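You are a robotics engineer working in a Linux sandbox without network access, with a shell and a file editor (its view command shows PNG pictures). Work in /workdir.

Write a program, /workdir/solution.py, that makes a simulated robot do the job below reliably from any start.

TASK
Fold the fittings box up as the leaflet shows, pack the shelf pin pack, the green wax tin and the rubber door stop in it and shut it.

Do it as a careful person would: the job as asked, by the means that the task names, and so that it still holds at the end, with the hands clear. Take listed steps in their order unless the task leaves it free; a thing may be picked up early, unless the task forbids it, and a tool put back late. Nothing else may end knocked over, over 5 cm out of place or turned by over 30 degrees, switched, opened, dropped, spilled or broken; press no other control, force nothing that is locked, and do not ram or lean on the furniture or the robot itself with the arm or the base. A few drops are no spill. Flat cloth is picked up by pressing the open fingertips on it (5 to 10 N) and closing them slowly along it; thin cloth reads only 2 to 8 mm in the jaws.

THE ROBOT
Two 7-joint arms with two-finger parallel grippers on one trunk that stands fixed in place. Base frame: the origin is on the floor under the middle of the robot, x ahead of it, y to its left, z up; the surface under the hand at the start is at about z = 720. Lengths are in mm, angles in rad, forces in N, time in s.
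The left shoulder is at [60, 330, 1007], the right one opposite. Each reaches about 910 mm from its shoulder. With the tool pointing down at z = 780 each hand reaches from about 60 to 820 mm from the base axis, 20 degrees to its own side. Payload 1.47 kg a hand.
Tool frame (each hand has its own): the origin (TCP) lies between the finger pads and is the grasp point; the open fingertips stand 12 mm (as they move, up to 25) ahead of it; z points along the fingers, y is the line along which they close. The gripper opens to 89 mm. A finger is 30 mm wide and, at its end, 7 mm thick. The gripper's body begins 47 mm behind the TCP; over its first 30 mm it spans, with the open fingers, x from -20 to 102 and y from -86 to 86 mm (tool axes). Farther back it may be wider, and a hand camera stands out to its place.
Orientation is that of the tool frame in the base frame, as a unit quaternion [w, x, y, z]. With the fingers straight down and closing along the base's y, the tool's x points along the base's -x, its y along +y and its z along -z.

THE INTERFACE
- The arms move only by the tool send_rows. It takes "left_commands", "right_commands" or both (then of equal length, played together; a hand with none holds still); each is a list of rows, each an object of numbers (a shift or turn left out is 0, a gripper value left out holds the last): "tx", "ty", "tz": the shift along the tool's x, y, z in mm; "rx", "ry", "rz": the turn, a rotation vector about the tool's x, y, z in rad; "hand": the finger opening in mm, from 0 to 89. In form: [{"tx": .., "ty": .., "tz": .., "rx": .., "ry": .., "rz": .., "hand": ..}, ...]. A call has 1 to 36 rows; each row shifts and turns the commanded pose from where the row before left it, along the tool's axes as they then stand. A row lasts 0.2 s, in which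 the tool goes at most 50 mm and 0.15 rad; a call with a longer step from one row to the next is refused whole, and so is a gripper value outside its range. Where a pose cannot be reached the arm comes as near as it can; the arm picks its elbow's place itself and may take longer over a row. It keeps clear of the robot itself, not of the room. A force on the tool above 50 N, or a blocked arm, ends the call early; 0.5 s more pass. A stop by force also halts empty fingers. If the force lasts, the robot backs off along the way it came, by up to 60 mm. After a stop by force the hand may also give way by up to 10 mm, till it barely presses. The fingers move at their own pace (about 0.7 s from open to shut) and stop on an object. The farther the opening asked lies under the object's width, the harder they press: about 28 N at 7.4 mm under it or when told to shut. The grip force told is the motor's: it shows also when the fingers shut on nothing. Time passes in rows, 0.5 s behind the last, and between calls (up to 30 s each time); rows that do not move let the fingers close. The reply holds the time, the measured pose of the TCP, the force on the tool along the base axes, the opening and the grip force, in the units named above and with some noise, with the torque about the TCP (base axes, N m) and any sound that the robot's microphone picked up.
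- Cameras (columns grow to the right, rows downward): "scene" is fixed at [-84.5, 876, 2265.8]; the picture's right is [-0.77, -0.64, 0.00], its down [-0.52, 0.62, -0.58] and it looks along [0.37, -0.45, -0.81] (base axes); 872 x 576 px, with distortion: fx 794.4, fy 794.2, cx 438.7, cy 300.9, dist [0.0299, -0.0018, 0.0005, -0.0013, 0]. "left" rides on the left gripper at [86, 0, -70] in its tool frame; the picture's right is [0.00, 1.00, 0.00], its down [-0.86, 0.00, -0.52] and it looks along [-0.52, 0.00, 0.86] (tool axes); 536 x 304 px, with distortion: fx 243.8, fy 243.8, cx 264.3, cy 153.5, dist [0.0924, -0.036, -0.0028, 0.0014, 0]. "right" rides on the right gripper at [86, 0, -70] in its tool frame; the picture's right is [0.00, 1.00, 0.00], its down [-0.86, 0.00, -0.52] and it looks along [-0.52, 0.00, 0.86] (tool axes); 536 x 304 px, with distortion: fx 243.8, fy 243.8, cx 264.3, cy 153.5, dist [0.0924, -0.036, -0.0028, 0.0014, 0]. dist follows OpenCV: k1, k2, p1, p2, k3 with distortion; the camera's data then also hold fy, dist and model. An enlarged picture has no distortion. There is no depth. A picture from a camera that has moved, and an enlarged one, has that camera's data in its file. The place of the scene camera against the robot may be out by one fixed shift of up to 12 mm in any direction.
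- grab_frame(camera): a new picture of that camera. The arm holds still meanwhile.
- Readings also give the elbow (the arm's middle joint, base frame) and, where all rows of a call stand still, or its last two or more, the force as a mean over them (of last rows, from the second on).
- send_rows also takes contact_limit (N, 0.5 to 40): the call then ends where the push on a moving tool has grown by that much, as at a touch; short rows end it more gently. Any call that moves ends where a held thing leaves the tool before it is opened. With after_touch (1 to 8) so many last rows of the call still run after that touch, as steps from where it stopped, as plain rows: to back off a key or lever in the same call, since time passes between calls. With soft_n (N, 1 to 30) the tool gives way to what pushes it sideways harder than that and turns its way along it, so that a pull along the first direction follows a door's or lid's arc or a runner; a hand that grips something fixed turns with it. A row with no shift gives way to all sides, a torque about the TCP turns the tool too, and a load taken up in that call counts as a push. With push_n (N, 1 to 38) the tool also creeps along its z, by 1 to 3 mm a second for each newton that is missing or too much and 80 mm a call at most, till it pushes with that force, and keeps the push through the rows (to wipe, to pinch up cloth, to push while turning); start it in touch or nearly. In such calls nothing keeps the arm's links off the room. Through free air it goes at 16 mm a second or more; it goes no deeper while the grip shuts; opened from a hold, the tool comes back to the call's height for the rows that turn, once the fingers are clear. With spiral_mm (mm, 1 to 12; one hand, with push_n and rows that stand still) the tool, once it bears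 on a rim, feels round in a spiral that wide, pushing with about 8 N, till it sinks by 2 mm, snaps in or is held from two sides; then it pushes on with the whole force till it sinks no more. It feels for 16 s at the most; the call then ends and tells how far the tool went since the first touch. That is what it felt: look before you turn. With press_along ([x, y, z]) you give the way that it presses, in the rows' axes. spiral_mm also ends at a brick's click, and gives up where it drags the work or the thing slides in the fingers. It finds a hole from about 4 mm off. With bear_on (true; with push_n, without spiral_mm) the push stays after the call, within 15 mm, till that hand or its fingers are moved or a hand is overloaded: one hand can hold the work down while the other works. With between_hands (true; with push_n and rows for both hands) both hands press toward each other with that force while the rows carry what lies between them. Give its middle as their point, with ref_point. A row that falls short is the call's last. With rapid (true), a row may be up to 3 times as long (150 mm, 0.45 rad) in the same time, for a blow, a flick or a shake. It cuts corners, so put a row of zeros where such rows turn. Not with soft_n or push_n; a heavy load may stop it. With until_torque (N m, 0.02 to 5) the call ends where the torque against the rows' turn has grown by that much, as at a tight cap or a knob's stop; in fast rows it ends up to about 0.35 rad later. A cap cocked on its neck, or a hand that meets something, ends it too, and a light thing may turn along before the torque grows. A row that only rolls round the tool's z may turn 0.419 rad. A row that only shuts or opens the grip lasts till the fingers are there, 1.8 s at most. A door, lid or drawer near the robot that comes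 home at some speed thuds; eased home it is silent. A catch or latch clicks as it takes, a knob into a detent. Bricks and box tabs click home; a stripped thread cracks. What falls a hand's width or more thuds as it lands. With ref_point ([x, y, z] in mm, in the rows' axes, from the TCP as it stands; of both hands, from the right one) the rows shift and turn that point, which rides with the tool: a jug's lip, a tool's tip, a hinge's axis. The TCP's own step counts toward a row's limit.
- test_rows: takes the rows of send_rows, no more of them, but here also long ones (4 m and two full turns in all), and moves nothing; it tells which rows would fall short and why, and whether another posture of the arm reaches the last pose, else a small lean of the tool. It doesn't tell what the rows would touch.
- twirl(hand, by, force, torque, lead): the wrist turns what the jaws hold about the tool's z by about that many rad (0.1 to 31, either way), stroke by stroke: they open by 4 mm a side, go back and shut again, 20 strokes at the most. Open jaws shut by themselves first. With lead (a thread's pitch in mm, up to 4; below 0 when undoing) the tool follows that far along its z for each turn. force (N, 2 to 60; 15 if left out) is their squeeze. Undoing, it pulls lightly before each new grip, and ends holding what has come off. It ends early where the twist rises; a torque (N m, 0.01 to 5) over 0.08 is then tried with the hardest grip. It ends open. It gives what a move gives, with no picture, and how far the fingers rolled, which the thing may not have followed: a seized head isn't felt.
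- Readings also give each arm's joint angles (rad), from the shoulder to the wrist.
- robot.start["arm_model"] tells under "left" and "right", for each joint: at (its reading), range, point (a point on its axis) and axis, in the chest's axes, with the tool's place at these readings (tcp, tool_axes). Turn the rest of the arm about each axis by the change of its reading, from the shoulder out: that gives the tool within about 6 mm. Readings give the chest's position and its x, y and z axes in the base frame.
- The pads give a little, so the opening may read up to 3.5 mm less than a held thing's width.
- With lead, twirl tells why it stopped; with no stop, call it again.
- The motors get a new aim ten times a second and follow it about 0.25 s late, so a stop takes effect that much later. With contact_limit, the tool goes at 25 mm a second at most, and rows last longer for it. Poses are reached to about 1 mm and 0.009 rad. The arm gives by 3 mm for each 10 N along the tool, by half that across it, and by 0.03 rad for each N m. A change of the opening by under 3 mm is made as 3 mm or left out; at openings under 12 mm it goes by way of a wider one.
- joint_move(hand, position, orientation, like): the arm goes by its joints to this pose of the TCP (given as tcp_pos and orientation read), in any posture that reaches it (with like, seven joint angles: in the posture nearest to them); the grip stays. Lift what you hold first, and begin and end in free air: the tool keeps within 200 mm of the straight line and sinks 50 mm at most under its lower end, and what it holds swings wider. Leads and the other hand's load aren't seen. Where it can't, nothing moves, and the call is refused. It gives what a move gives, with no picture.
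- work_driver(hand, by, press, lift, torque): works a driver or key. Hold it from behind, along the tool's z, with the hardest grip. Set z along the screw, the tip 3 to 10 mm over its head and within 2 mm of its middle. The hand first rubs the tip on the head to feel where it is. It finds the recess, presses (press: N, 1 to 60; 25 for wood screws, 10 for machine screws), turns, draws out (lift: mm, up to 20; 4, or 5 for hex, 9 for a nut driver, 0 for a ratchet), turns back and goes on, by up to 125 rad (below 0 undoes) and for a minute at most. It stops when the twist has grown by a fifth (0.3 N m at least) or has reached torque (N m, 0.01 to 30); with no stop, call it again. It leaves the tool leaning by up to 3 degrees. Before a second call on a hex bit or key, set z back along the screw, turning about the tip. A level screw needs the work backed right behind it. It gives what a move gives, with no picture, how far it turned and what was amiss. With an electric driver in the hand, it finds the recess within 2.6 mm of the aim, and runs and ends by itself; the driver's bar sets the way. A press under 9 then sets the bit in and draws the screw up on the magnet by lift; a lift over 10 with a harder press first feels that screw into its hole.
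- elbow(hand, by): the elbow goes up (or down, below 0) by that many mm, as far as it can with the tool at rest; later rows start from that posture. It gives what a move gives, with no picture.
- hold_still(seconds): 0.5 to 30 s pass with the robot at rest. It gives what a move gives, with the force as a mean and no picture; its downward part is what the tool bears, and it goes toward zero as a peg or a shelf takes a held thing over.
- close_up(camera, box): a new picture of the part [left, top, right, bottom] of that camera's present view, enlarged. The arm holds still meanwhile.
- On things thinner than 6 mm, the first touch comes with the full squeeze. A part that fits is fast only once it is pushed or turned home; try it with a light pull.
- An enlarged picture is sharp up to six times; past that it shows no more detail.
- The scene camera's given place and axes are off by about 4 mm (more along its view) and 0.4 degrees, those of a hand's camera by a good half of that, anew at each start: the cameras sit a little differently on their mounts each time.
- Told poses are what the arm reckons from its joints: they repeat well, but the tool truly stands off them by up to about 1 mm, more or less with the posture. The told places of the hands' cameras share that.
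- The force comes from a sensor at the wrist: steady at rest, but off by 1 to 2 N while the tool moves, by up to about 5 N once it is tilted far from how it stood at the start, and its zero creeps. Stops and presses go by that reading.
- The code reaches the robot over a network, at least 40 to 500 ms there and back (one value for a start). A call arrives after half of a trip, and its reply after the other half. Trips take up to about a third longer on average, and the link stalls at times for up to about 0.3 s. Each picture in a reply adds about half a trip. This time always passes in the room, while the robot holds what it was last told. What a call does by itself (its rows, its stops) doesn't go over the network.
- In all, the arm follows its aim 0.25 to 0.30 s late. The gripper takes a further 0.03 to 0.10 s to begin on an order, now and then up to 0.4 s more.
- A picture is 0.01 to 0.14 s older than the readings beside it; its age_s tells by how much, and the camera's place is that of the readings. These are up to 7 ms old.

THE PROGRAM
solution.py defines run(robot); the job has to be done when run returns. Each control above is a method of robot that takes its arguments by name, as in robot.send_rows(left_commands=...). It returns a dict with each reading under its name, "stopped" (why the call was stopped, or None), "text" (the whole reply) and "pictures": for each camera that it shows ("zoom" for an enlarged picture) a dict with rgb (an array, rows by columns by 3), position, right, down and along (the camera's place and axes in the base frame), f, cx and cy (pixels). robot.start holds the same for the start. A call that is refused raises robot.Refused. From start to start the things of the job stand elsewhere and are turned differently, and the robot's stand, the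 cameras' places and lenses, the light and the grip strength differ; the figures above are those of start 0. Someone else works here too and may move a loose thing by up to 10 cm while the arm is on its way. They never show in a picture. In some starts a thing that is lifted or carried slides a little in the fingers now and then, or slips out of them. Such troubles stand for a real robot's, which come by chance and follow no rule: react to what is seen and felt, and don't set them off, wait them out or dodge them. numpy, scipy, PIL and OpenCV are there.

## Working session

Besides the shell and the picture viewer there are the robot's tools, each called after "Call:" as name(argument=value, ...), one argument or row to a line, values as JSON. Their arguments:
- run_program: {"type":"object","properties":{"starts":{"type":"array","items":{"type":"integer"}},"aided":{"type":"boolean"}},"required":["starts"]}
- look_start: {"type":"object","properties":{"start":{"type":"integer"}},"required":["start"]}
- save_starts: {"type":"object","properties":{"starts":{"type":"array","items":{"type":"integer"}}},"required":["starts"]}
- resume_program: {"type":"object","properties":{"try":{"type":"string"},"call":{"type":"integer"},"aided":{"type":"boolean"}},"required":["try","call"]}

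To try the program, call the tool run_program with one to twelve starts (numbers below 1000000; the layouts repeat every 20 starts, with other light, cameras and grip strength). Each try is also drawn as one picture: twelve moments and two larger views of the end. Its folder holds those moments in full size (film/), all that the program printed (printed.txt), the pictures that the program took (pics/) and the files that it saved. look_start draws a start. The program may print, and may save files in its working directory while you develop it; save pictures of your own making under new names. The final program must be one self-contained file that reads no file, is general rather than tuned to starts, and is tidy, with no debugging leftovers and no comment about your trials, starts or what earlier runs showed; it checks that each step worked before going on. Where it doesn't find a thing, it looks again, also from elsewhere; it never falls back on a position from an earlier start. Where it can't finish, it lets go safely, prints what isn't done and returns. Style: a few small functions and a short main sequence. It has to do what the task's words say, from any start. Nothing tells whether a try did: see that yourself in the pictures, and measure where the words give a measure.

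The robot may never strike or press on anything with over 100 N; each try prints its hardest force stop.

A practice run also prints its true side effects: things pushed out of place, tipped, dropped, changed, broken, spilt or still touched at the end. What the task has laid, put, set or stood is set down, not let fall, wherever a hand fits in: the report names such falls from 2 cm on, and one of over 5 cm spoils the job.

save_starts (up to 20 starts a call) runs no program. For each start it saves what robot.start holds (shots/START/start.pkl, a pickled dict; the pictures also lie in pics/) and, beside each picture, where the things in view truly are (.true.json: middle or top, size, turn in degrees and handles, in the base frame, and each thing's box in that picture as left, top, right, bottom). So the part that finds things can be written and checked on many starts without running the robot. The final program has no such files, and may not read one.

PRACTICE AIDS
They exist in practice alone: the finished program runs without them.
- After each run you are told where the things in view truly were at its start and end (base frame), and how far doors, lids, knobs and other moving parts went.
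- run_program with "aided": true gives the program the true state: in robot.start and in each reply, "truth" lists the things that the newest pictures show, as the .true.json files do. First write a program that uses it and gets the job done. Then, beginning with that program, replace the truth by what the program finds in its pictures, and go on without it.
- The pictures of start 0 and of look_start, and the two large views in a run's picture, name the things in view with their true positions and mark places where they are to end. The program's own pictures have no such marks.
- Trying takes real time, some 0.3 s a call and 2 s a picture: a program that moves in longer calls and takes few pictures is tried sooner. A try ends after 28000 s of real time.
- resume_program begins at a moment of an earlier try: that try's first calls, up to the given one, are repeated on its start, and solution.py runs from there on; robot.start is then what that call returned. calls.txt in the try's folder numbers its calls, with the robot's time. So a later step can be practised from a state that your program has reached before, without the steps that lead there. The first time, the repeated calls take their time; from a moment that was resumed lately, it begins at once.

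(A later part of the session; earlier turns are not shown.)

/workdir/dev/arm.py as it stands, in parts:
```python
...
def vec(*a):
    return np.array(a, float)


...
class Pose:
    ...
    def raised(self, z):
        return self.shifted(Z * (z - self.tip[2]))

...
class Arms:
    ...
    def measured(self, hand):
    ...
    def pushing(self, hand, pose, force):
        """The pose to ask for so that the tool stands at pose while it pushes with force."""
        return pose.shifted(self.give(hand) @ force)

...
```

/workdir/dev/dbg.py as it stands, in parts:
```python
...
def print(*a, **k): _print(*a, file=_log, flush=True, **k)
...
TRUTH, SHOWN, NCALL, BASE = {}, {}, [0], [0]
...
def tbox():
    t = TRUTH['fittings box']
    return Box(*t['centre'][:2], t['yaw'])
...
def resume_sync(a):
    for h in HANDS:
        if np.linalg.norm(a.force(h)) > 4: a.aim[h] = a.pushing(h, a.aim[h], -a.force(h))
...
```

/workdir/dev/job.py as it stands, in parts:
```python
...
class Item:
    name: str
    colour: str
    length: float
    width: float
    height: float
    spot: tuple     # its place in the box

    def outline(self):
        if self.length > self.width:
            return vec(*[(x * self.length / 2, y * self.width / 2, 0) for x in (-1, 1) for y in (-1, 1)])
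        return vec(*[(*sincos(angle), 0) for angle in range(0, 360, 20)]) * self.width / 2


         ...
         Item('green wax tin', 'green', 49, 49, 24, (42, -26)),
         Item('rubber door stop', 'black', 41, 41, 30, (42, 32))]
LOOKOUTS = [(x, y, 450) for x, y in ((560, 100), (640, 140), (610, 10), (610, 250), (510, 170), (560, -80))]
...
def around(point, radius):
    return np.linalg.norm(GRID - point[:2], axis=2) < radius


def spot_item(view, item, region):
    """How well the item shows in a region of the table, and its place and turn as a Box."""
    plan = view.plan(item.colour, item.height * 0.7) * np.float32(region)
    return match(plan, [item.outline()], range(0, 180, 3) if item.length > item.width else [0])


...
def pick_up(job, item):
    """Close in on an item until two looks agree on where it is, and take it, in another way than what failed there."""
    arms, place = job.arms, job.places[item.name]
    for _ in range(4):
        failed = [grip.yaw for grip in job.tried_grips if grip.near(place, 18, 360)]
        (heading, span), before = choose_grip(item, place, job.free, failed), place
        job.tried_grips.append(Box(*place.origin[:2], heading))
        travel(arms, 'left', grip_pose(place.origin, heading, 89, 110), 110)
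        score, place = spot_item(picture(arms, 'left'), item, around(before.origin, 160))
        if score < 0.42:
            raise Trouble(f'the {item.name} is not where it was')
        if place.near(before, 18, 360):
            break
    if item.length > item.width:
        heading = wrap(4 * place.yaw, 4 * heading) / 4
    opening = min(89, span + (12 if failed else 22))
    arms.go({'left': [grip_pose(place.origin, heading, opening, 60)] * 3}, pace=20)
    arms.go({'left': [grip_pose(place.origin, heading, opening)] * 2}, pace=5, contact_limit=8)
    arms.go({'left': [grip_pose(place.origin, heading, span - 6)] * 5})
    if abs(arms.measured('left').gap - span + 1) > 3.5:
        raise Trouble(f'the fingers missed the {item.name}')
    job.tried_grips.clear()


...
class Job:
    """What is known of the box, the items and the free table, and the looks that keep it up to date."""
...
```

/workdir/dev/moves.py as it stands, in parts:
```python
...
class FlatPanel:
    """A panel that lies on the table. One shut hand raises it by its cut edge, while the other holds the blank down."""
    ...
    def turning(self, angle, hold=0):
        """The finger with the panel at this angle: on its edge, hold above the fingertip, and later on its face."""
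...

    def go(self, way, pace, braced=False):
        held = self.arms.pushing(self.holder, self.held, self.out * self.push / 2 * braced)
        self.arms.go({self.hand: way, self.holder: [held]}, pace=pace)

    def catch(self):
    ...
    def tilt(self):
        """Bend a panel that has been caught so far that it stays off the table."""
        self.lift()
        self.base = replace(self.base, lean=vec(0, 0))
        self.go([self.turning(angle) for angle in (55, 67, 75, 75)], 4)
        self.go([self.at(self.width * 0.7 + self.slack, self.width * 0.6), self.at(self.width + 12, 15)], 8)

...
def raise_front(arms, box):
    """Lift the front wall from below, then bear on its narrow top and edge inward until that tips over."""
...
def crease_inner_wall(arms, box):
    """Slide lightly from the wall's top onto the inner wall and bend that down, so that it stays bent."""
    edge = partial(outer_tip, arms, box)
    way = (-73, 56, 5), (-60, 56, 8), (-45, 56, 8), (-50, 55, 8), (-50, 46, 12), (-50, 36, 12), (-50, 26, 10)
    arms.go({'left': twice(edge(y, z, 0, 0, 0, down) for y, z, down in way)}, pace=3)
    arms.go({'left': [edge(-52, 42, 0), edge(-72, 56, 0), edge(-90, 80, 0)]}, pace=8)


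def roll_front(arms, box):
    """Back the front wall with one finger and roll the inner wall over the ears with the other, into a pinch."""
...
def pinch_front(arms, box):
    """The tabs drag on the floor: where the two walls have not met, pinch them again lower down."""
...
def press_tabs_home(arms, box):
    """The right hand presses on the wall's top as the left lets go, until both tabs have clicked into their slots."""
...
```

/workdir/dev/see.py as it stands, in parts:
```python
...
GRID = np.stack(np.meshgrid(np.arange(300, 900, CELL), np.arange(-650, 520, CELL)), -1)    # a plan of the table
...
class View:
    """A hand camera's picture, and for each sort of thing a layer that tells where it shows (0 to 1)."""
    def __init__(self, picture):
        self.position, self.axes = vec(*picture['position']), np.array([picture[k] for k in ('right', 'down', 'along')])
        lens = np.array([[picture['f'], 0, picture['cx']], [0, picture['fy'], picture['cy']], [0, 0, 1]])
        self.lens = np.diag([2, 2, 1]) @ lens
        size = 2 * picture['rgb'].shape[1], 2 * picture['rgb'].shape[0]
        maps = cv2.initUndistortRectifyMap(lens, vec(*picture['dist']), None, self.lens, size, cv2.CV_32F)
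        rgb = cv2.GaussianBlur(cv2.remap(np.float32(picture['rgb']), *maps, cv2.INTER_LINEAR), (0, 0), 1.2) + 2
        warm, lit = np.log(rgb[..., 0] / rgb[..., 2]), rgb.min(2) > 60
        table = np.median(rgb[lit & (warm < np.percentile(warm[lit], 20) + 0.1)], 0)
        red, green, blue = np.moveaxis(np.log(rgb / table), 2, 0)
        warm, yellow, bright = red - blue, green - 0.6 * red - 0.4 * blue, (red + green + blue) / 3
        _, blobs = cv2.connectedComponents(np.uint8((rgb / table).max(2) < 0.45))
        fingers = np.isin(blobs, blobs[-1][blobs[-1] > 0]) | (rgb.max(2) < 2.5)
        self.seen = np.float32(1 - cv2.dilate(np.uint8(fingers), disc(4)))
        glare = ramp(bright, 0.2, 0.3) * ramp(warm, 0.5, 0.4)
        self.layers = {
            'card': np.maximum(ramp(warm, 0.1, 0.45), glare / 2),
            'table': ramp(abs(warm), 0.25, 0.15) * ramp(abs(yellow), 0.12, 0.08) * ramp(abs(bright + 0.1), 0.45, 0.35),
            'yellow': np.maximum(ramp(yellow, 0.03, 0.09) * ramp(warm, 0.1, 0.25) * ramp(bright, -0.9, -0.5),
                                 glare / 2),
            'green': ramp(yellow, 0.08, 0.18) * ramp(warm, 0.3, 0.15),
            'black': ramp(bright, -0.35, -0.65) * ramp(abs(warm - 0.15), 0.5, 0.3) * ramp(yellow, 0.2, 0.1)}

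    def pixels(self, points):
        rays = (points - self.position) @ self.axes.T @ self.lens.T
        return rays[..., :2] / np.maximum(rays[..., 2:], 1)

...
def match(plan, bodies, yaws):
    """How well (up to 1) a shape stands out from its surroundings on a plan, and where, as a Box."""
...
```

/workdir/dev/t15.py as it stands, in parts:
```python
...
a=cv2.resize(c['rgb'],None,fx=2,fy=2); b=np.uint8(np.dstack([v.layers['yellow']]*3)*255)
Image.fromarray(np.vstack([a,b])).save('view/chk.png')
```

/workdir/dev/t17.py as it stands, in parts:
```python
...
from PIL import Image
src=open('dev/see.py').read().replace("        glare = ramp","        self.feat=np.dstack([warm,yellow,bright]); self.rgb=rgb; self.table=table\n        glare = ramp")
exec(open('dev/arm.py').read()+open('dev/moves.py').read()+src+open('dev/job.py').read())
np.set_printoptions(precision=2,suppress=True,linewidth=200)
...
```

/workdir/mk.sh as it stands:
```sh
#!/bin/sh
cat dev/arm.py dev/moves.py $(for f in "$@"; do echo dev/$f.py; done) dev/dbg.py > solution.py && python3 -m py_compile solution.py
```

```bash
cd /workdir; cp dev/moves.py dev/moves_095.py; cp dev/job.py dev/job_095.py; python3 - <<'E'
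s=open('dev/moves.py').read()
s=s.replace('''    def go(self, way, pace, braced=False):
        held = self.arms.pushing(self.holder, self.held, self.out * self.push / 2 * braced)
        self.arms.go({self.hand: way, self.holder: [held]}, pace=pace)
''','''    def go(self, way, pace, braced=False, **options):
        held = self.arms.pushing(self.holder, self.held, self.out * self.push / 2 * braced)
        self.arms.go({self.hand: way, self.holder: [held]}, pace=pace, **options)
''')
s=s.replace('''        self.go([self.turning(angle) for angle in (55, 67, 75, 75)], 4)
''','''        with suppress(Trouble):    # where the fingertip jams on the edge, the panel is bent far enough
            self.go([self.turning(angle) for angle in (55, 67, 75, 75)], 4, contact_limit=20)
''')
open('dev/moves.py','w').write(s)
E
cat > dev/e.py <<'E'

def run(robot):
    job = Job(robot); BASE[0] = 232
    arms = job.arms
    box = job.box = job.goal = tbox()
    job.folds.update({n: 90 for n in job.folds if re.search('side|ear$', n)})
    arms.aim['right'] = arms.pushing('right', arms.aim['right'], -Z * 30.5)
    panel = FlatPanel(arms, 'left', box, (0, -121.5), (0, -1), 49.5)
    resume_sync(arms)
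    arms.aim['right'] = arms.pushing('right', panel.held, panel.out * 8)
    m = arms.measured('left')
    panel.base = replace(panel.base, lean=-4 * panel.out[:2]).raised(m.tip[2])
    panel.slack = panel.out @ (m.tip - panel.out * 49.5 - panel.base.tip)
    print('slack', panel.slack)
    panel.tilt()
    raise_front(arms, box)
    crease_inner_wall(arms, box)
    arms.clicks = 0
    roll_front(arms, box)
    pinch_front(arms, box)
    press_tabs_home(arms, box)
E
./mk.sh see job e
cat > dev/t18.py <<'E'
import sys, glob, json, re, os, pickle
import numpy as np
from PIL import Image
from multiprocessing import Pool
exec(open('dev/arm.py').read()+open('dev/moves.py').read()+open('dev/see.py').read()+open('dev/job.py').read())
cv2.setNumThreads(1)
np.set_printoptions(precision=2,suppress=True,linewidth=200)
def load(p):
    d=json.load(open(p[:-4]+'.json')); d['rgb']=np.array(Image.open(p).convert('RGB')); return d
rows=[(p,vec(*T['rubber door stop']['centre'])) for p,T in pickle.load(open('view/rows.pkl','rb')) if 'left' in p and 'rubber door stop' in T and '093_' not in p]
lying=[(p,None) for p in sorted(glob.glob('runs/095_start635/pics/*.png')) if 567<=int(os.path.basename(p)[:3])<=755]
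D=(41,36,32,28)
def f(a):
    p,true=a
    v=View(load(p)); out=[]
    if true is None: true=vec(745,318,0) if int(os.path.basename(p)[:3])<=600 else vec(548,-48,0)
    for d in D:
        item=Item('s','black',d,d,30,(0,0))
        region=around((570,100),330)&(GRID[...,0]>(422 if int(re.search(r'start(\d+)',p).group(1))%20==15 else 372))
        plan=v.plan('black',21)
        s,pl=match(plan*np.float32(region&around(true,70)),[item.outline()],[0])
        s2,pl2=match(plan*np.float32(region&~around(true,70)),[item.outline()],[0])
        out.append((s,np.linalg.norm((pl.origin-true)[:2]),s2,*pl2.origin[:2]))
    return p,np.array(out)
with Pool(8) as P:
    R=P.map(f,rows); L=P.map(f,lying)
for p,o in L: print(os.path.basename(p),o[:,0],o[:,1].round(),'false',o[:,2])
A=np.array([o for p,o in R]); ok=A[:,0,0]>0.6
print(len(A),ok.sum())
for i,d in enumerate(D): print(d,'true',np.percentile(A[ok,i,0],[0,5,50]),'err',np.percentile(A[ok,i,1],[50,95,100]),'false',np.percentile(A[:,i,2],[50,90,99,100]))
for k in np.argsort(-A[:,2,2])[:12]: print(R[k][0],A[k,:,2],A[k,2,3:])
E
nproc; python3 dev/t18.py
```

```text
2
567_right.png [0.08 0.09 0.1  0.13] [43. 44. 51. 52.] false [0.2  0.22 0.26 0.29]
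572_left.png [0.16 0.15 0.15 0.15] [34. 37. 40. 42.] false [0.22 0.25 0.29 0.34]
575_left.png [0.51 0.51 0.53 0.57] [35. 37. 39. 36.] false [0.33 0.32 0.33 0.36]
578_left.png [0.45 0.46 0.48 0.52] [38. 41. 44. 36.] false [0.32 0.32 0.34 0.35]
581_left.png [0.16 0.15 0.16 0.15] [33. 37. 39. 44.] false [0.23 0.26 0.3  0.35]
584_left.png [0.51 0.52 0.54 0.56] [35. 37. 39. 36.] false [0.32 0.31 0.33 0.39]
587_left.png [0.43 0.43 0.46 0.53] [38. 41. 35. 37.] false [0.3  0.3  0.31 0.31]
590_left.png [0.59 0.64 0.68 0.7 ] [35. 37. 37. 39.] false [0.31 0.31 0.32 0.33]
594_left.png [0. 0. 0. 0.] [1065. 1065. 1065. 1065.] false [0.3  0.33 0.38 0.43]
597_left.png [0.07 0.07 0.07 0.08] [37. 39. 41. 44.] false [0.24 0.27 0.3  0.34]
600_left.png [0.54 0.55 0.56 0.59] [33. 35. 35. 37.] false [0.27 0.27 0.28 0.29]
612_right.png [0.43 0.5  0.57 0.64] [6. 8. 7. 8.] false [0.2  0.22 0.25 0.29]
617_left.png [0.44 0.52 0.59 0.66] [0. 0. 0. 0.] false [0.2  0.21 0.23 0.27]
620_left.png [0.45 0.51 0.58 0.63] [2. 2. 2. 2.] false [0.3  0.29 0.29 0.32]
623_left.png [0.43 0.5  0.57 0.63] [3. 3. 3. 4.] false [0.31 0.32 0.33 0.34]
626_left.png [0.45 0.53 0.6  0.66] [0. 0. 0. 2.] false [0.2  0.22 0.25 0.28]
629_left.png [0.45 0.52 0.58 0.64] [2. 2. 2. 2.] false [0.29 0.27 0.29 0.32]
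632_left.png [0.43 0.5  0.57 0.63] [3. 4. 4. 4.] false [0.26 0.26 0.26 0.25]
636_left.png [0.47 0.54 0.6  0.65] [4. 4. 4. 4.] false [0.3  0.3  0.3  0.32]
639_left.png [0.45 0.53 0.6  0.66] [3. 3. 3. 3.] false [0.24 0.26 0.29 0.33]
642_left.png [0.42 0.5  0.57 0.64] [4. 4. 4. 4.] false [0.22 0.23 0.25 0.27]
649_right.png [0.43 0.51 0.57 0.64] [6. 8. 7. 8.] false [0.19 0.2  0.23 0.26]
654_left.png [0.45 0.53 0.6  0.66] [0. 0. 0. 0.] false [0.21 0.22 0.24 0.27]
657_left.png [0.46 0.53 0.6  0.66] [0. 0. 0. 0.] false [0.22 0.25 0.27 0.31]
660_left.png [0.45 0.52 0.58 0.64] [2. 2. 2. 2.] false [0.32 0.31 0.32 0.32]
663_left.png [0.43 0.5  0.57 0.63] [3. 3. 3. 4.] false [0.24 0.24 0.25 0.26]
666_left.png [0.47 0.54 0.6  0.65] [3. 4. 4. 4.] false [0.32 0.32 0.33 0.35]
669_left.png [0.45 0.53 0.6  0.67] [3. 3. 3. 3.] false [0.26 0.27 0.31 0.35]
672_left.png [0.42 0.5  0.57 0.63] [4. 4. 4. 4.] false [0.23 0.24 0.26 0.28]
679_right.png [0.43 0.5  0.57 0.63] [6. 8. 8. 8.] false [0.2  0.22 0.25 0.28]
685_left.png [0.45 0.53 0.6  0.66] [2. 2. 0. 0.] false [0.21 0.23 0.26 0.3 ]
688_left.png [0.45 0.52 0.58 0.63] [2. 2. 2. 2.] false [0.29 0.27 0.29 0.32]
691_left.png [0.45 0.53 0.6  0.66] [0. 0. 0. 0.] false [0.2  0.21 0.24 0.28]
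694_left.png [0.45 0.52 0.58 0.63] [2. 2. 2. 2.] false [0.28 0.28 0.3  0.33]
697_left.png [0.42 0.5  0.57 0.63] [3. 3. 3. 4.] false [0.32 0.33 0.34 0.36]
700_left.png [0.46 0.53 0.59 0.64] [4. 4. 4. 2.] false [0.25 0.25 0.26 0.3 ]
703_left.png [0.45 0.53 0.6  0.66] [3. 3. 3. 3.] false [0.24 0.27 0.32 0.37]
706_left.png [0.42 0.5  0.57 0.63] [4. 4. 4. 4.] false [0.22 0.23 0.25 0.27]
713_right.png [0.44 0.51 0.58 0.64] [6. 8. 7. 8.] false [0.2  0.2  0.23 0.26]
718_left.png [0.45 0.52 0.59 0.65] [0. 0. 0. 0.] false [0.21 0.22 0.25 0.28]
721_left.png [0.45 0.52 0.58 0.63] [3. 2. 3. 4.] false [0.28 0.28 0.3  0.32]
724_left.png [0.42 0.5  0.57 0.64] [3. 3. 3. 4.] false [0.29 0.29 0.29 0.29]
727_left.png [0.45 0.52 0.59 0.65] [0. 0. 0. 0.] false [0.2  0.24 0.26 0.3 ]
730_left.png [0.45 0.52 0.58 0.63] [2. 2. 2. 2.] false [0.29 0.28 0.3  0.33]
733_left.png [0.42 0.49 0.56 0.63] [3. 3. 3. 4.] false [0.31 0.32 0.33 0.34]
736_left.png [0.47 0.53 0.59 0.64] [4. 4. 4. 4.] false [0.32 0.32 0.33 0.34]
739_left.png [0.46 0.53 0.6  0.66] [3. 3. 3. 3.] false [0.25 0.27 0.3  0.34]
743_left.png [0.41 0.49 0.56 0.63] [4. 4. 4. 4.] false [0.22 0.23 0.25 0.28]
750_right.png [0.42 0.5  0.57 0.63] [6. 7. 7. 7.] false [0.19 0.19 0.22 0.25]
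755_left.png [0.45 0.53 0.59 0.66] [0. 0. 0. 0.] false [0.21 0.24 0.27 0.3 ]
356 273
41 true [0.63 0.76 0.85] err [3.16 7.24 9.22] false [0.3  0.38 0.61 0.63]
36 true [0.65 0.76 0.87] err [ 3.16  6.71 11.18] false [0.32 0.42 0.63 0.65]
32 true [0.65 0.73 0.84] err [ 3.16  6.53 11.18] false [0.36 0.48 0.63 0.65]
28 true [0.62 0.66 0.77] err [ 3.16  6.71 13.15] false [0.41 0.55 0.62 0.64]
runs/074_start2/pics/516_left.png [0.63 0.65 0.65 0.63] [586.  76.]
runs/080_start11/pics/450_left.png [0.61 0.63 0.64 0.63] [456.  80.]
runs/074_start2/pics/492_left.png [0.63 0.65 0.64 0.63] [588.  76.]
runs/080_start11/pics/477_left.png [0.57 0.62 0.64 0.64] [608.  72.]
runs/074_start2/pics/519_left.png [0.61 0.63 0.62 0.61] [590.  78.]
runs/074_start2/pics/495_left.png [0.6  0.62 0.62 0.61] [590.  78.]
runs/077_start9/pics/545_left.png [0.55 0.58 0.6  0.6 ] [626.  76.]
runs/074_start2/pics/522_left.png [0.61 0.62 0.59 0.58] [594.  74.]
runs/080_start19/pics/453_left.png [0.46 0.52 0.56 0.61] [462.  74.]
runs/080_start11/pics/473_left.png [0.49 0.53 0.56 0.56] [618.  76.]
runs/080_start19/pics/457_left.png [0.49 0.53 0.55 0.58] [458.  74.]
runs/077_start7/pics/588_left.png [0.4  0.48 0.54 0.62] [666. 186.]
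```

Call:
resume_program(
  try="095_start635",
  call=232,
  aided=true,
)

```text
start 635: the program ran to its end; ended at 660 s after 38 calls; force stops 0; side effects: none; picture: runs/099_start635/film.png
truly, at the start (base frame, mm): fittings box middle [592.0, -46.0, 722.0], turned -167.0 degrees; shelf pin pack middle [488.0, 175.0, 733.0], turned 3.0 degrees; fittings box inside top [593.0, -48.0, 723.0], turned -167.0 degrees; green wax tin middle [695.0, 179.0, 732.0], turned -108.0 degrees; rubber door stop middle [739.0, 300.0, 735.0], turned 87.0 degrees; fittings box right side middle [471.0, -75.0, 722.0], turned to -0.0 degrees (shut 90.0, open 0.0); fittings box right back ear middle [494.0, -171.0, 722.0], turned to 0.0 degrees (shut 90.0, open 0.0); fittings box right front ear middle [448.0, 24.0, 722.0], turned to -0.0 degrees (shut 90.0, open 0.0); watch cushion middle [483.0, 420.0, 737.0], turned -90.0 degrees; fittings box right lid wing middle [526.0, -263.0, 721.0], turned to 0.0 degrees (shut 90.0, open 0.0); watch cushion middle [563.0, 420.0, 737.0], turned -90.0 degrees; fittings box back wall middle [615.0, -143.0, 722.0], turned to -0.1 degrees (shut 90.0, open 0.0); fittings box inner wall middle [558.0, 100.0, 722.0], turned to 0.0 degrees (shut 90.0, open 0.0); fittings box front wall middle [569.0, 50.0, 722.0], turned to -0.0 degrees (shut 90.0, open 0.0); fittings box wall top middle [563.0, 76.0, 722.0], turned to 0.0 degrees (shut 90.0, open 0.0); fittings box lid middle [637.0, -234.0, 721.0], turned to 0.1 degrees (shut 90.0, open 0.0)
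truly, at the end (base frame, mm): fittings box middle [550.0, -177.0, 722.0], turned -179.0 degrees; shelf pin pack middle [488.0, 175.0, 733.0], turned 3.0 degrees; fittings box inside top [550.0, -179.0, 723.0], turned -179.0 degrees; green wax tin middle [695.0, 179.0, 732.0], turned -108.0 degrees; rubber door stop middle [739.0, 300.0, 735.0], turned 87.0 degrees; fittings box wall top middle [549.0, -104.0, 766.0], turned to 92.9 degrees (shut 90.0, open 0.0); fittings box front wall middle [549.0, -101.0, 744.0], turned to 89.4 degrees (shut 90.0, open 0.0); fittings box inner wall middle [549.0, -108.0, 744.0], turned to 86.1 degrees (shut 90.0, open 0.0); fittings box right front ear middle [476.0, -105.0, 744.0], turned to 89.6 degrees (shut 90.0, open 0.0); fittings box right side middle [449.0, -179.0, 744.0], turned to 90.7 degrees (shut 90.0, open 0.0); fittings box left side middle [651.0, -176.0, 744.0], turned to 90.8 degrees (shut 90.0, open 0.0); fittings box right back ear middle [476.0, -252.0, 744.0], turned to 89.2 degrees (shut 90.0, open 0.0); fittings box left back ear middle [627.0, -250.0, 744.0], turned to 89.3 degrees (shut 90.0, open 0.0); fittings box back wall middle [552.0, -277.0, 722.0], turned to -0.1 degrees (shut 90.0, open 0.0); fittings box lid middle [553.0, -371.0, 721.0], turned to 0.0 degrees (shut 90.0, open 0.0); fittings box right lid wing middle [439.0, -375.0, 722.0], turned to 0.1 degrees (shut 90.0, open 0.0)
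truly, parts that move: fittings box right side turns from 90 (shut) to 0 (open) degrees: -0 at the start, -0 to 90.8 on the way, 90.7 at the end; fittings box right back ear turns from 90 (shut) to 0 (open) degrees: 0 at the start, 0 to 89.2 on the way, 89.2 at the end; fittings box right front ear turns from 90 (shut) to 0 (open) degrees: -0 at the start, -0 to 90.4 on the way, 89.6 at the end; fittings box right lid wing turns from 90 (shut) to 0 (open) degrees: 0 at the start, 0 to 0.1 on the way, 0.1 at the end; fittings box back wall turns from 90 (shut) to 0 (open) degrees: -0.1 at the start, -0.3 to 0 on the way, -0.1 at the end; fittings box inner wall turns from 90 (shut) to 0 (open) degrees: 0 at the start, 0 to 109.2 on the way, 86.1 at the end; fittings box front wall turns from 90 (shut) to 0 (open) degrees: -0 at the start, -0 to 90.6 on the way, 89.4 at the end; fittings box wall top turns from 90 (shut) to 0 (open) degrees: 0 at the start, -0.2 to 98.5 on the way, 92.9 at the end
```

```bash
cd /workdir; grep "tilt\|action\|run" runs/099_start635/log.txt | head -5 | cut -c1-200;  head -6 runs/099_start635/log.txt | cut -c1-200; cat > dev/t19.py <<'E'
import sys, glob, json, re, os, pickle
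import numpy as np
from PIL import Image
src=open('dev/see.py').read().replace("        glare = ramp","        self.feat=np.dstack([warm,yellow,bright]); self.rgb=rgb; self.table=table\n        glare = ramp")
exec(open('dev/arm.py').read()+open('dev/moves.py').read()+src+open('dev/job.py').read())
np.set_printoptions(precision=2,suppress=True,linewidth=200)
def load(p):
    d=json.load(open(p[:-4]+'.json')); d['rgb']=np.array(Image.open(p).convert('RGB')); return d
L=[('runs/074_start2/pics/516_left.png',586,76),('runs/080_start11/pics/450_left.png',456,80),('runs/077_start7/pics/588_left.png',666,186),('runs/095_start635/pics/590_left.png',745,283)]
rows=[]
for p,x,y in L:
    v=View(load(p)); px=v.pixels(vec(x,y,741)).astype(int)
    print(p,v.feat[px[1],px[0]],v.rgb[px[1],px[0]],v.table)
    a=np.uint8(np.clip(v.rgb,0,255)).copy(); b=np.uint8(np.dstack([v.layers['black']*v.seen]*3)*255).copy()
    for im in (a,b): cv2.circle(im,tuple(map(int,px)),30,(255,0,0),1)
    rows.append(cv2.resize(np.hstack([a,b]),None,fx=0.7,fy=0.7))
Image.fromarray(np.vstack(rows)).save('view/chk.png')
E
python3 dev/t19.py
```

```text
slack 0.29539583093383653
[233]  L(1,-165,32.9) F(0,-13,5) R(2,46,3.2) F(1,8,31)  front_wall=3 inner_wall=15 Lback_ear=89 Lfront_ear=90 Lside=91 Rfront_ear=90 Rside=91 wall_top=23 box=(550,-177,721,181,0) pack=(488,175,733,3,0
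[234]  L(1,-139,47.7) F(4,-7,12) R(2,46,3.4) F(1,2,31)  front_wall=-0 wall_top=63 
[235]  L(-1,-188,16.7) F(-0,-0,1) R(2,46,3.3) F(2,3,32)  inner_wall=1 wall_top=30 
[236] travel:280<raise_front:479 L(-1,-190,116.2) F(-1,-1,1) R(2,46,3.3) F(1,2,31)   
[237] travel:281<raise_front:479 L(-25,-190,114.8) F(-0,-0,1) R(2,46,3.3) F(1,2,31)   
runs/074_start2/pics/516_left.png [-0.04 -0.01 -0.68] [56.81 61.87 71.18] [114.06 123.22 137.32]
runs/080_start11/pics/450_left.png [ 0.09 -0.04 -0.64] [85.43 78.62 78.05] [153.64 152.59 153.19]
runs/077_start7/pics/588_left.png [ 0.1  -0.   -0.75] [70.13 66.95 61.67] [142.38 141.91 137.72]
runs/095_start635/pics/590_left.png [ 0.03 -0.01 -0.06] [120.85 118.15 117.59] [127.01 126.59 126.76]
```

View /workdir/view/chk.png

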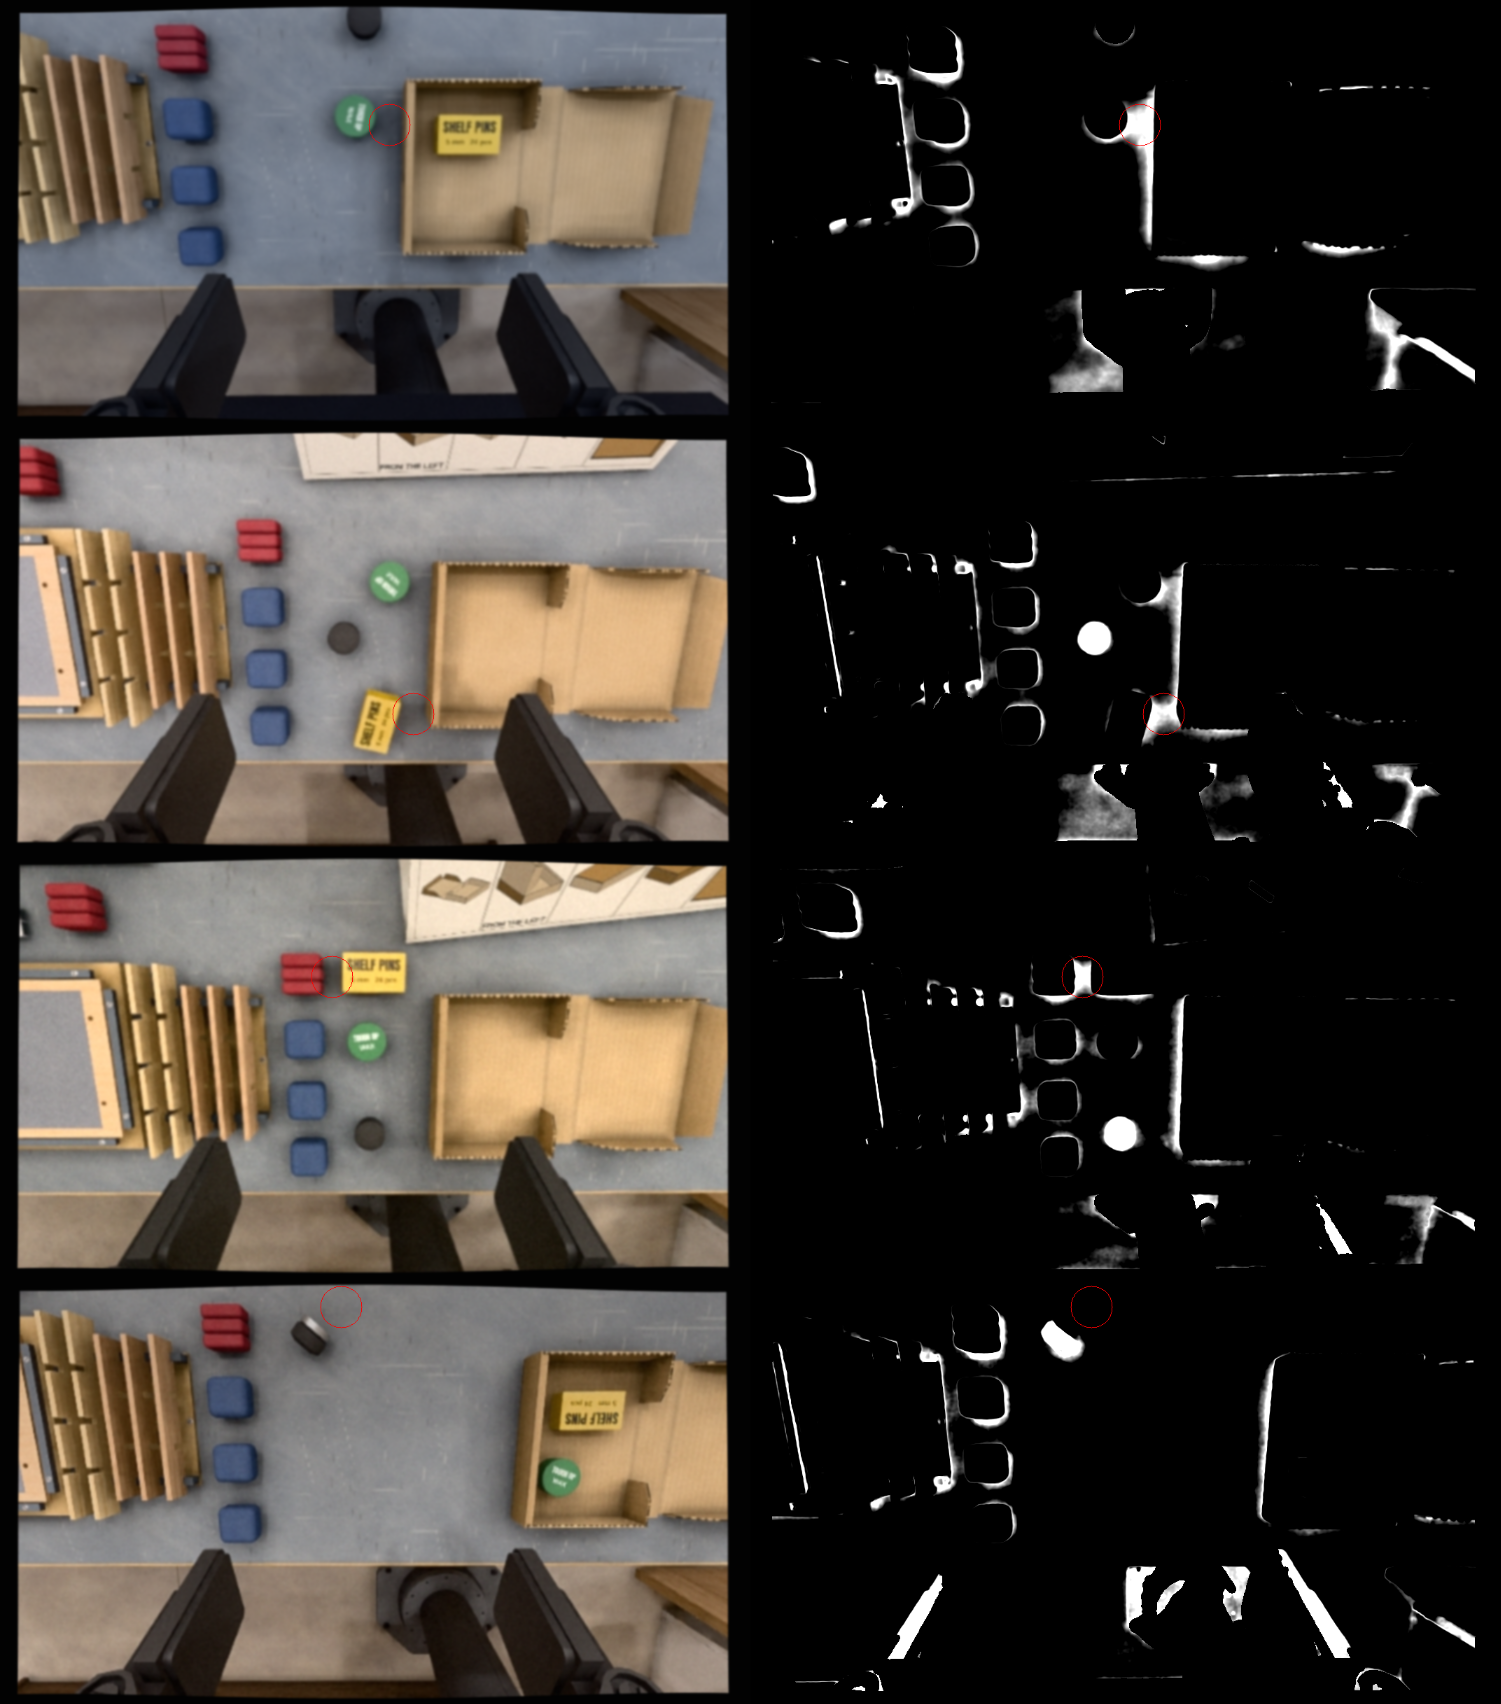

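```bash
cd /workdir; python3 - <<'E'
s=open('dev/job.py').read()
s=s.replace("""    spot: tuple     # its place in the box
""","""    spot: tuple          # its place in the box
    core: float = 1.0    # the share of its outline that shows in its colour even if it has fallen on its side
""")
s=s.replace("Item('rubber door stop', 'black', 41, 41, 30, (42, 32))]","Item('rubber door stop', 'black', 41, 41, 30, (42, 32), core=0.8)]")
s=s.replace("return match(plan, [item.outline()], range","return match(plan, [item.outline() * item.core], range")
s=s.replace("    if abs(arms.measured('left').gap - span + 1) > 3.5:\n","    if not span - 4.5 < arms.measured('left').gap < np.hypot(span, item.height):\n")
open('dev/job.py','w').write(s)
E
./mk.sh see job e; sed -i 's/75, 75)\], 4, contact_limit=20)/75, 75)], 4, contact_limit=7)/' solution.py; grep -c "contact_limit=7" solution.py; grep grab_frame runs/095_start635/calls.txt | sed -n 30,38p | tr '\n' ';'; ls runs/095_start635/pics/*.png | grep -v 000_ | sed -n 30,38p | tr '\n' ' '
```

```text
1
452 1054.8 s grab_frame;464 1082.7 s grab_frame;469 1091.0 s grab_frame;472 1094.1 s grab_frame;475 1098.5 s grab_frame;487 1125.1 s grab_frame;492 1132.2 s grab_frame;495 1135.3 s grab_frame;498 1138.9 s grab_frame;runs/095_start635/pics/508_left.png runs/095_start635/pics/521_right.png runs/095_start635/pics/526_left.png runs/095_start635/pics/529_left.png runs/095_start635/pics/532_left.png runs/095_start635/pics/544_right.png runs/095_start635/pics/550_left.png runs/095_start635/pics/553_left.png runs/095_start635/pics/556_left.png 
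```

Call:
resume_program(
  try="095_start635",
  call=232,
  aided=true,
)

```text
start 635: the program crashed; ended at 583 s after 12 calls; force stops 0; side effects: fb box is still touched; fb box inner is still touched; picture: runs/100_start635/film.png
truly, at the start (base frame, mm): fittings box middle [592.0, -46.0, 722.0], turned -167.0 degrees; shelf pin pack middle [488.0, 175.0, 733.0], turned 3.0 degrees; fittings box inside top [593.0, -48.0, 723.0], turned -167.0 degrees; green wax tin middle [695.0, 179.0, 732.0], turned -108.0 degrees; rubber door stop middle [739.0, 300.0, 735.0], turned 87.0 degrees; fittings box right side middle [471.0, -75.0, 722.0], turned to -0.0 degrees (shut 90.0, open 0.0); fittings box right back ear middle [494.0, -171.0, 722.0], turned to 0.0 degrees (shut 90.0, open 0.0); fittings box right front ear middle [448.0, 24.0, 722.0], turned to -0.0 degrees (shut 90.0, open 0.0); watch cushion middle [483.0, 420.0, 737.0], turned -90.0 degrees; fittings box right lid wing middle [526.0, -263.0, 721.0], turned to 0.0 degrees (shut 90.0, open 0.0); watch cushion middle [563.0, 420.0, 737.0], turned -90.0 degrees; fittings box back wall middle [615.0, -143.0, 722.0], turned to -0.1 degrees (shut 90.0, open 0.0); fittings box inner wall middle [558.0, 100.0, 722.0], turned to 0.0 degrees (shut 90.0, open 0.0); fittings box front wall middle [569.0, 50.0, 722.0], turned to -0.0 degrees (shut 90.0, open 0.0); fittings box wall top middle [563.0, 76.0, 722.0], turned to 0.0 degrees (shut 90.0, open 0.0); fittings box lid middle [637.0, -234.0, 721.0], turned to 0.1 degrees (shut 90.0, open 0.0)
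truly, at the end (base frame, mm): fittings box middle [554.0, -185.0, 721.0], turned 179.0 degrees; shelf pin pack middle [488.0, 175.0, 733.0], turned 3.0 degrees; fittings box inside top [554.0, -187.0, 723.0], turned 179.0 degrees; fittings box inner wall middle [557.0, -91.0, 754.0], turned to 7.9 degrees (shut 90.0, open 0.0); fittings box back wall middle [552.0, -284.0, 722.0], turned to 0.0 degrees (shut 90.0, open 0.0); fittings box wall top middle [557.0, -69.0, 741.0], turned to 118.8 degrees (shut 90.0, open 0.0); fittings box front wall middle [557.0, -87.0, 730.0], turned to 22.2 degrees (shut 90.0, open 0.0); fittings box left front ear middle [629.0, -114.0, 744.0], turned to 90.0 degrees (shut 90.0, open 0.0); fittings box left back ear middle [628.0, -260.0, 744.0], turned to 89.3 degrees (shut 90.0, open 0.0); fittings box right front ear middle [484.0, -109.0, 743.0], turned to 87.9 degrees (shut 90.0, open 0.0); fittings box right side middle [454.0, -182.0, 744.0], turned to 92.0 degrees (shut 90.0, open 0.0); fittings box left side middle [655.0, -188.0, 744.0], turned to 90.9 degrees (shut 90.0, open 0.0); fittings box lid middle [549.0, -378.0, 722.0], turned to -0.0 degrees (shut 90.0, open 0.0); fittings box left lid wing middle [663.0, -384.0, 722.0], turned to 0.0 degrees (shut 90.0, open 0.0); fittings box lid flap middle [547.0, -468.0, 722.0], turned to 0.0 degrees (shut 90.0, open 0.0)
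truly, parts that move: fittings box right side turns from 90 (shut) to 0 (open) degrees: -0 at the start, -0 to 92 on the way, 92 at the end; fittings box right back ear turns from 90 (shut) to 0 (open) degrees: 0 at the start, 0 to 0 on the way, 0 at the end; fittings box right front ear turns from 90 (shut) to 0 (open) degrees: -0 at the start, -0 to 89.8 on the way, 87.9 at the end; fittings box right lid wing turns from 90 (shut) to 0 (open) degrees: 0 at the start, 0 to 0 on the way, 0 at the end; fittings box back wall turns from 90 (shut) to 0 (open) degrees: -0.1 at the start, -0.1 to 0 on the way, 0 at the end; fittings box inner wall turns from 90 (shut) to 0 (open) degrees: 0 at the start, -0.6 to 14.8 on the way, 7.9 at the end; fittings box front wall turns from 90 (shut) to 0 (open) degrees: -0 at the start, -0 to 39.4 on the way, 22.2 at the end; fittings box wall top turns from 90 (shut) to 0 (open) degrees: 0 at the start, -0.2 to 118.8 on the way, 118.8 at the end
Traceback (most recent call last):
  File "solution.py", line 1242, in run
    raise_front(arms, box)
    ~~~~~~~~~~~^^^^^^^^^^^
  File "solution.py", line 489, in raise_front
    raise Trouble("the wall's top did not tip over")
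<run_path>.Trouble: the wall's top did not tip over
```

```bash
cd /workdir; head -12 runs/100_start635/log.txt | cut -c1-260; tail -3 runs/100_start635/log.txt | cut -c1-200
```

```text
slack 0.29539583093383653
[233]  L(1,-165,32.9) F(0,-13,5) R(2,46,3.2) F(1,8,31)  front_wall=3 inner_wall=15 Lback_ear=89 Lfront_ear=90 Lside=91 Rfront_ear=90 Rside=91 wall_top=23 box=(550,-177,721,181,0) pack=(488,175,733,3,0) tin=(695,179,732,252,0) stop=(739,300,735,87,0) 
[234]  L(1,-158,37.4) F(-0,-0,1) R(2,46,4.4) F(2,1,6)  front_wall=0 inner_wall=-1 wall_top=16 STOP stopped in row 4 (left hand): the force on the tool changed by as much as was asked; the commanded pose now li
[235]  L(2,-190,15.1) F(-0,-0,1) R(1,45,3.4) F(1,4,31)   
[236] travel:280<raise_front:479 L(1,-190,113.9) F(-1,-0,1) R(1,45,3.4) F(1,4,31)   
[237] travel:281<raise_front:479 L(-23,-190,114.5) F(-0,-1,1) R(1,45,3.4) F(2,5,32)   
[238] travel:282<raise_front:479 L(-25,-192,114.8) F(-0,-0,1) R(1,45,3.4) F(1,3,31)   
[239] travel:284<raise_front:479 L(-24,-191,19.6) F(-0,-1,1) R(1,45,3.4) F(1,3,32)   
[240] raise_front:480 L(-25,-185,5.5) F(-0,-0,1) R(1,45,3.4) F(1,3,31)   
[241] raise_front:481 L(-19,-92,56.9) F(-0,-4,2) R(2,44,3.4) F(1,12,33)  front_wall=37 inner_wall=11 wall_top=84 box=(554,-186,721,179,0) 
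[242] raise_front:482 L(-19,-84,60.5) F(-1,-3,2) R(2,45,3.4) F(1,11,33)  front_wall=39 inner_wall=9 wall_top=92 
[243] raise_front:483 L(-17,-86,42.1) F(1,-4,21) R(2,44,3.5) F(0,11,32)  front_wall=23 Rfront_ear=89 Rside=92 wall_top=118 
[242] raise_front:482 L(-19,-84,60.5) F(-1,-3,2) R(2,45,3.4) F(1,11,33)  front_wall=39 inner_wall=9 wall_top=92 
[243] raise_front:483 L(-17,-86,42.1) F(1,-4,21) R(2,44,3.5) F(0,11,32)  front_wall=23 Rfront_ear=89 Rside=92 wall_top=118 
[244] raise_front:485 L(-17,-86,41.8) F(2,-5,22) R(2,44,3.5) F(0,10,32)  inner_wall=8 Rfront_ear=88 wall_top=119 
```

```bash
cd /workdir; ls dev; diff dev/moves.py dev/moves_095.py; diff dev/job.py dev/job_095.py; wc -l dev/final_095.py; cat mk.sh; cat dev/e.py
```

```text
arm.py
arm_080.py
arm_087.py
col.py
contact.py
dbg.py
e.py
edit1.py
final_092.py
final_095.py
j1.py
job.py
job_074.py
job_080.py
job_082.py
job_087.py
job_092.py
job_095.py
job_old.py
kin.py
lay.py
moves.py
moves_074.py
moves_080.py
moves_082.py
moves_087.py
moves_095.py
off.py
old
see.py
see_082.py
see_087.py
sheet.py
t1.py
t10.py
t11.py
t12.py
t13.py
t14.py
t15.py
t16.py
t17.py
t18.py
t19.py
t2.py
t3.py
t4.py
t5.py
t6.py
t7.py
t8.py
t9.py
vis.py
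118c118
<     def go(self, way, pace, braced=False, **options):
---
>     def go(self, way, pace, braced=False):
120c120
<         self.arms.go({self.hand: way, self.holder: [held]}, pace=pace, **options)
---
>         self.arms.go({self.hand: way, self.holder: [held]}, pace=pace)
152,153c152
<         with suppress(Trouble):    # where the fingertip jams on the edge, the panel is bent far enough
<             self.go([self.turning(angle) for angle in (55, 67, 75, 75)], 4, contact_limit=20)
---
>         self.go([self.turning(angle) for angle in (55, 67, 75, 75)], 4)
12,13c12
<     spot: tuple          # its place in the box
<     core: float = 1.0    # the share of its outline that shows in its colour even if it has fallen on its side
---
>     spot: tuple     # its place in the box
23c22
<          Item('rubber door stop', 'black', 41, 41, 30, (42, 32), core=0.8)]
---
>          Item('rubber door stop', 'black', 41, 41, 30, (42, 32))]
65c64
<     return match(plan, [item.outline() * item.core], range(0, 180, 3) if item.length > item.width else [0])
---
>     return match(plan, [item.outline()], range(0, 180, 3) if item.length > item.width else [0])
111c110
<     if not span - 4.5 < arms.measured('left').gap < np.hypot(span, item.height):
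---
>     if abs(arms.measured('left').gap - span + 1) > 3.5:
1224 dev/final_095.py
#!/bin/sh
cat dev/arm.py dev/moves.py $(for f in "$@"; do echo dev/$f.py; done) dev/dbg.py > solution.py && python3 -m py_compile solution.py

def run(robot):
    job = Job(robot); BASE[0] = 232
    arms = job.arms
    box = job.box = job.goal = tbox()
    job.folds.update({n: 90 for n in job.folds if re.search('side|ear$', n)})
    arms.aim['right'] = arms.pushing('right', arms.aim['right'], -Z * 30.5)
    panel = FlatPanel(arms, 'left', box, (0, -121.5), (0, -1), 49.5)
    resume_sync(arms)
    arms.aim['right'] = arms.pushing('right', panel.held, panel.out * 8)
    m = arms.measured('left')
    panel.base = replace(panel.base, lean=-4 * panel.out[:2]).raised(m.tip[2])
    panel.slack = panel.out @ (m.tip - panel.out * 49.5 - panel.base.tip)
    print('slack', panel.slack)
    panel.tilt()
    raise_front(arms, box)
    crease_inner_wall(arms, box)
    arms.clicks = 0
    roll_front(arms, box)
    pinch_front(arms, box)
    press_tabs_home(arms, box)
```

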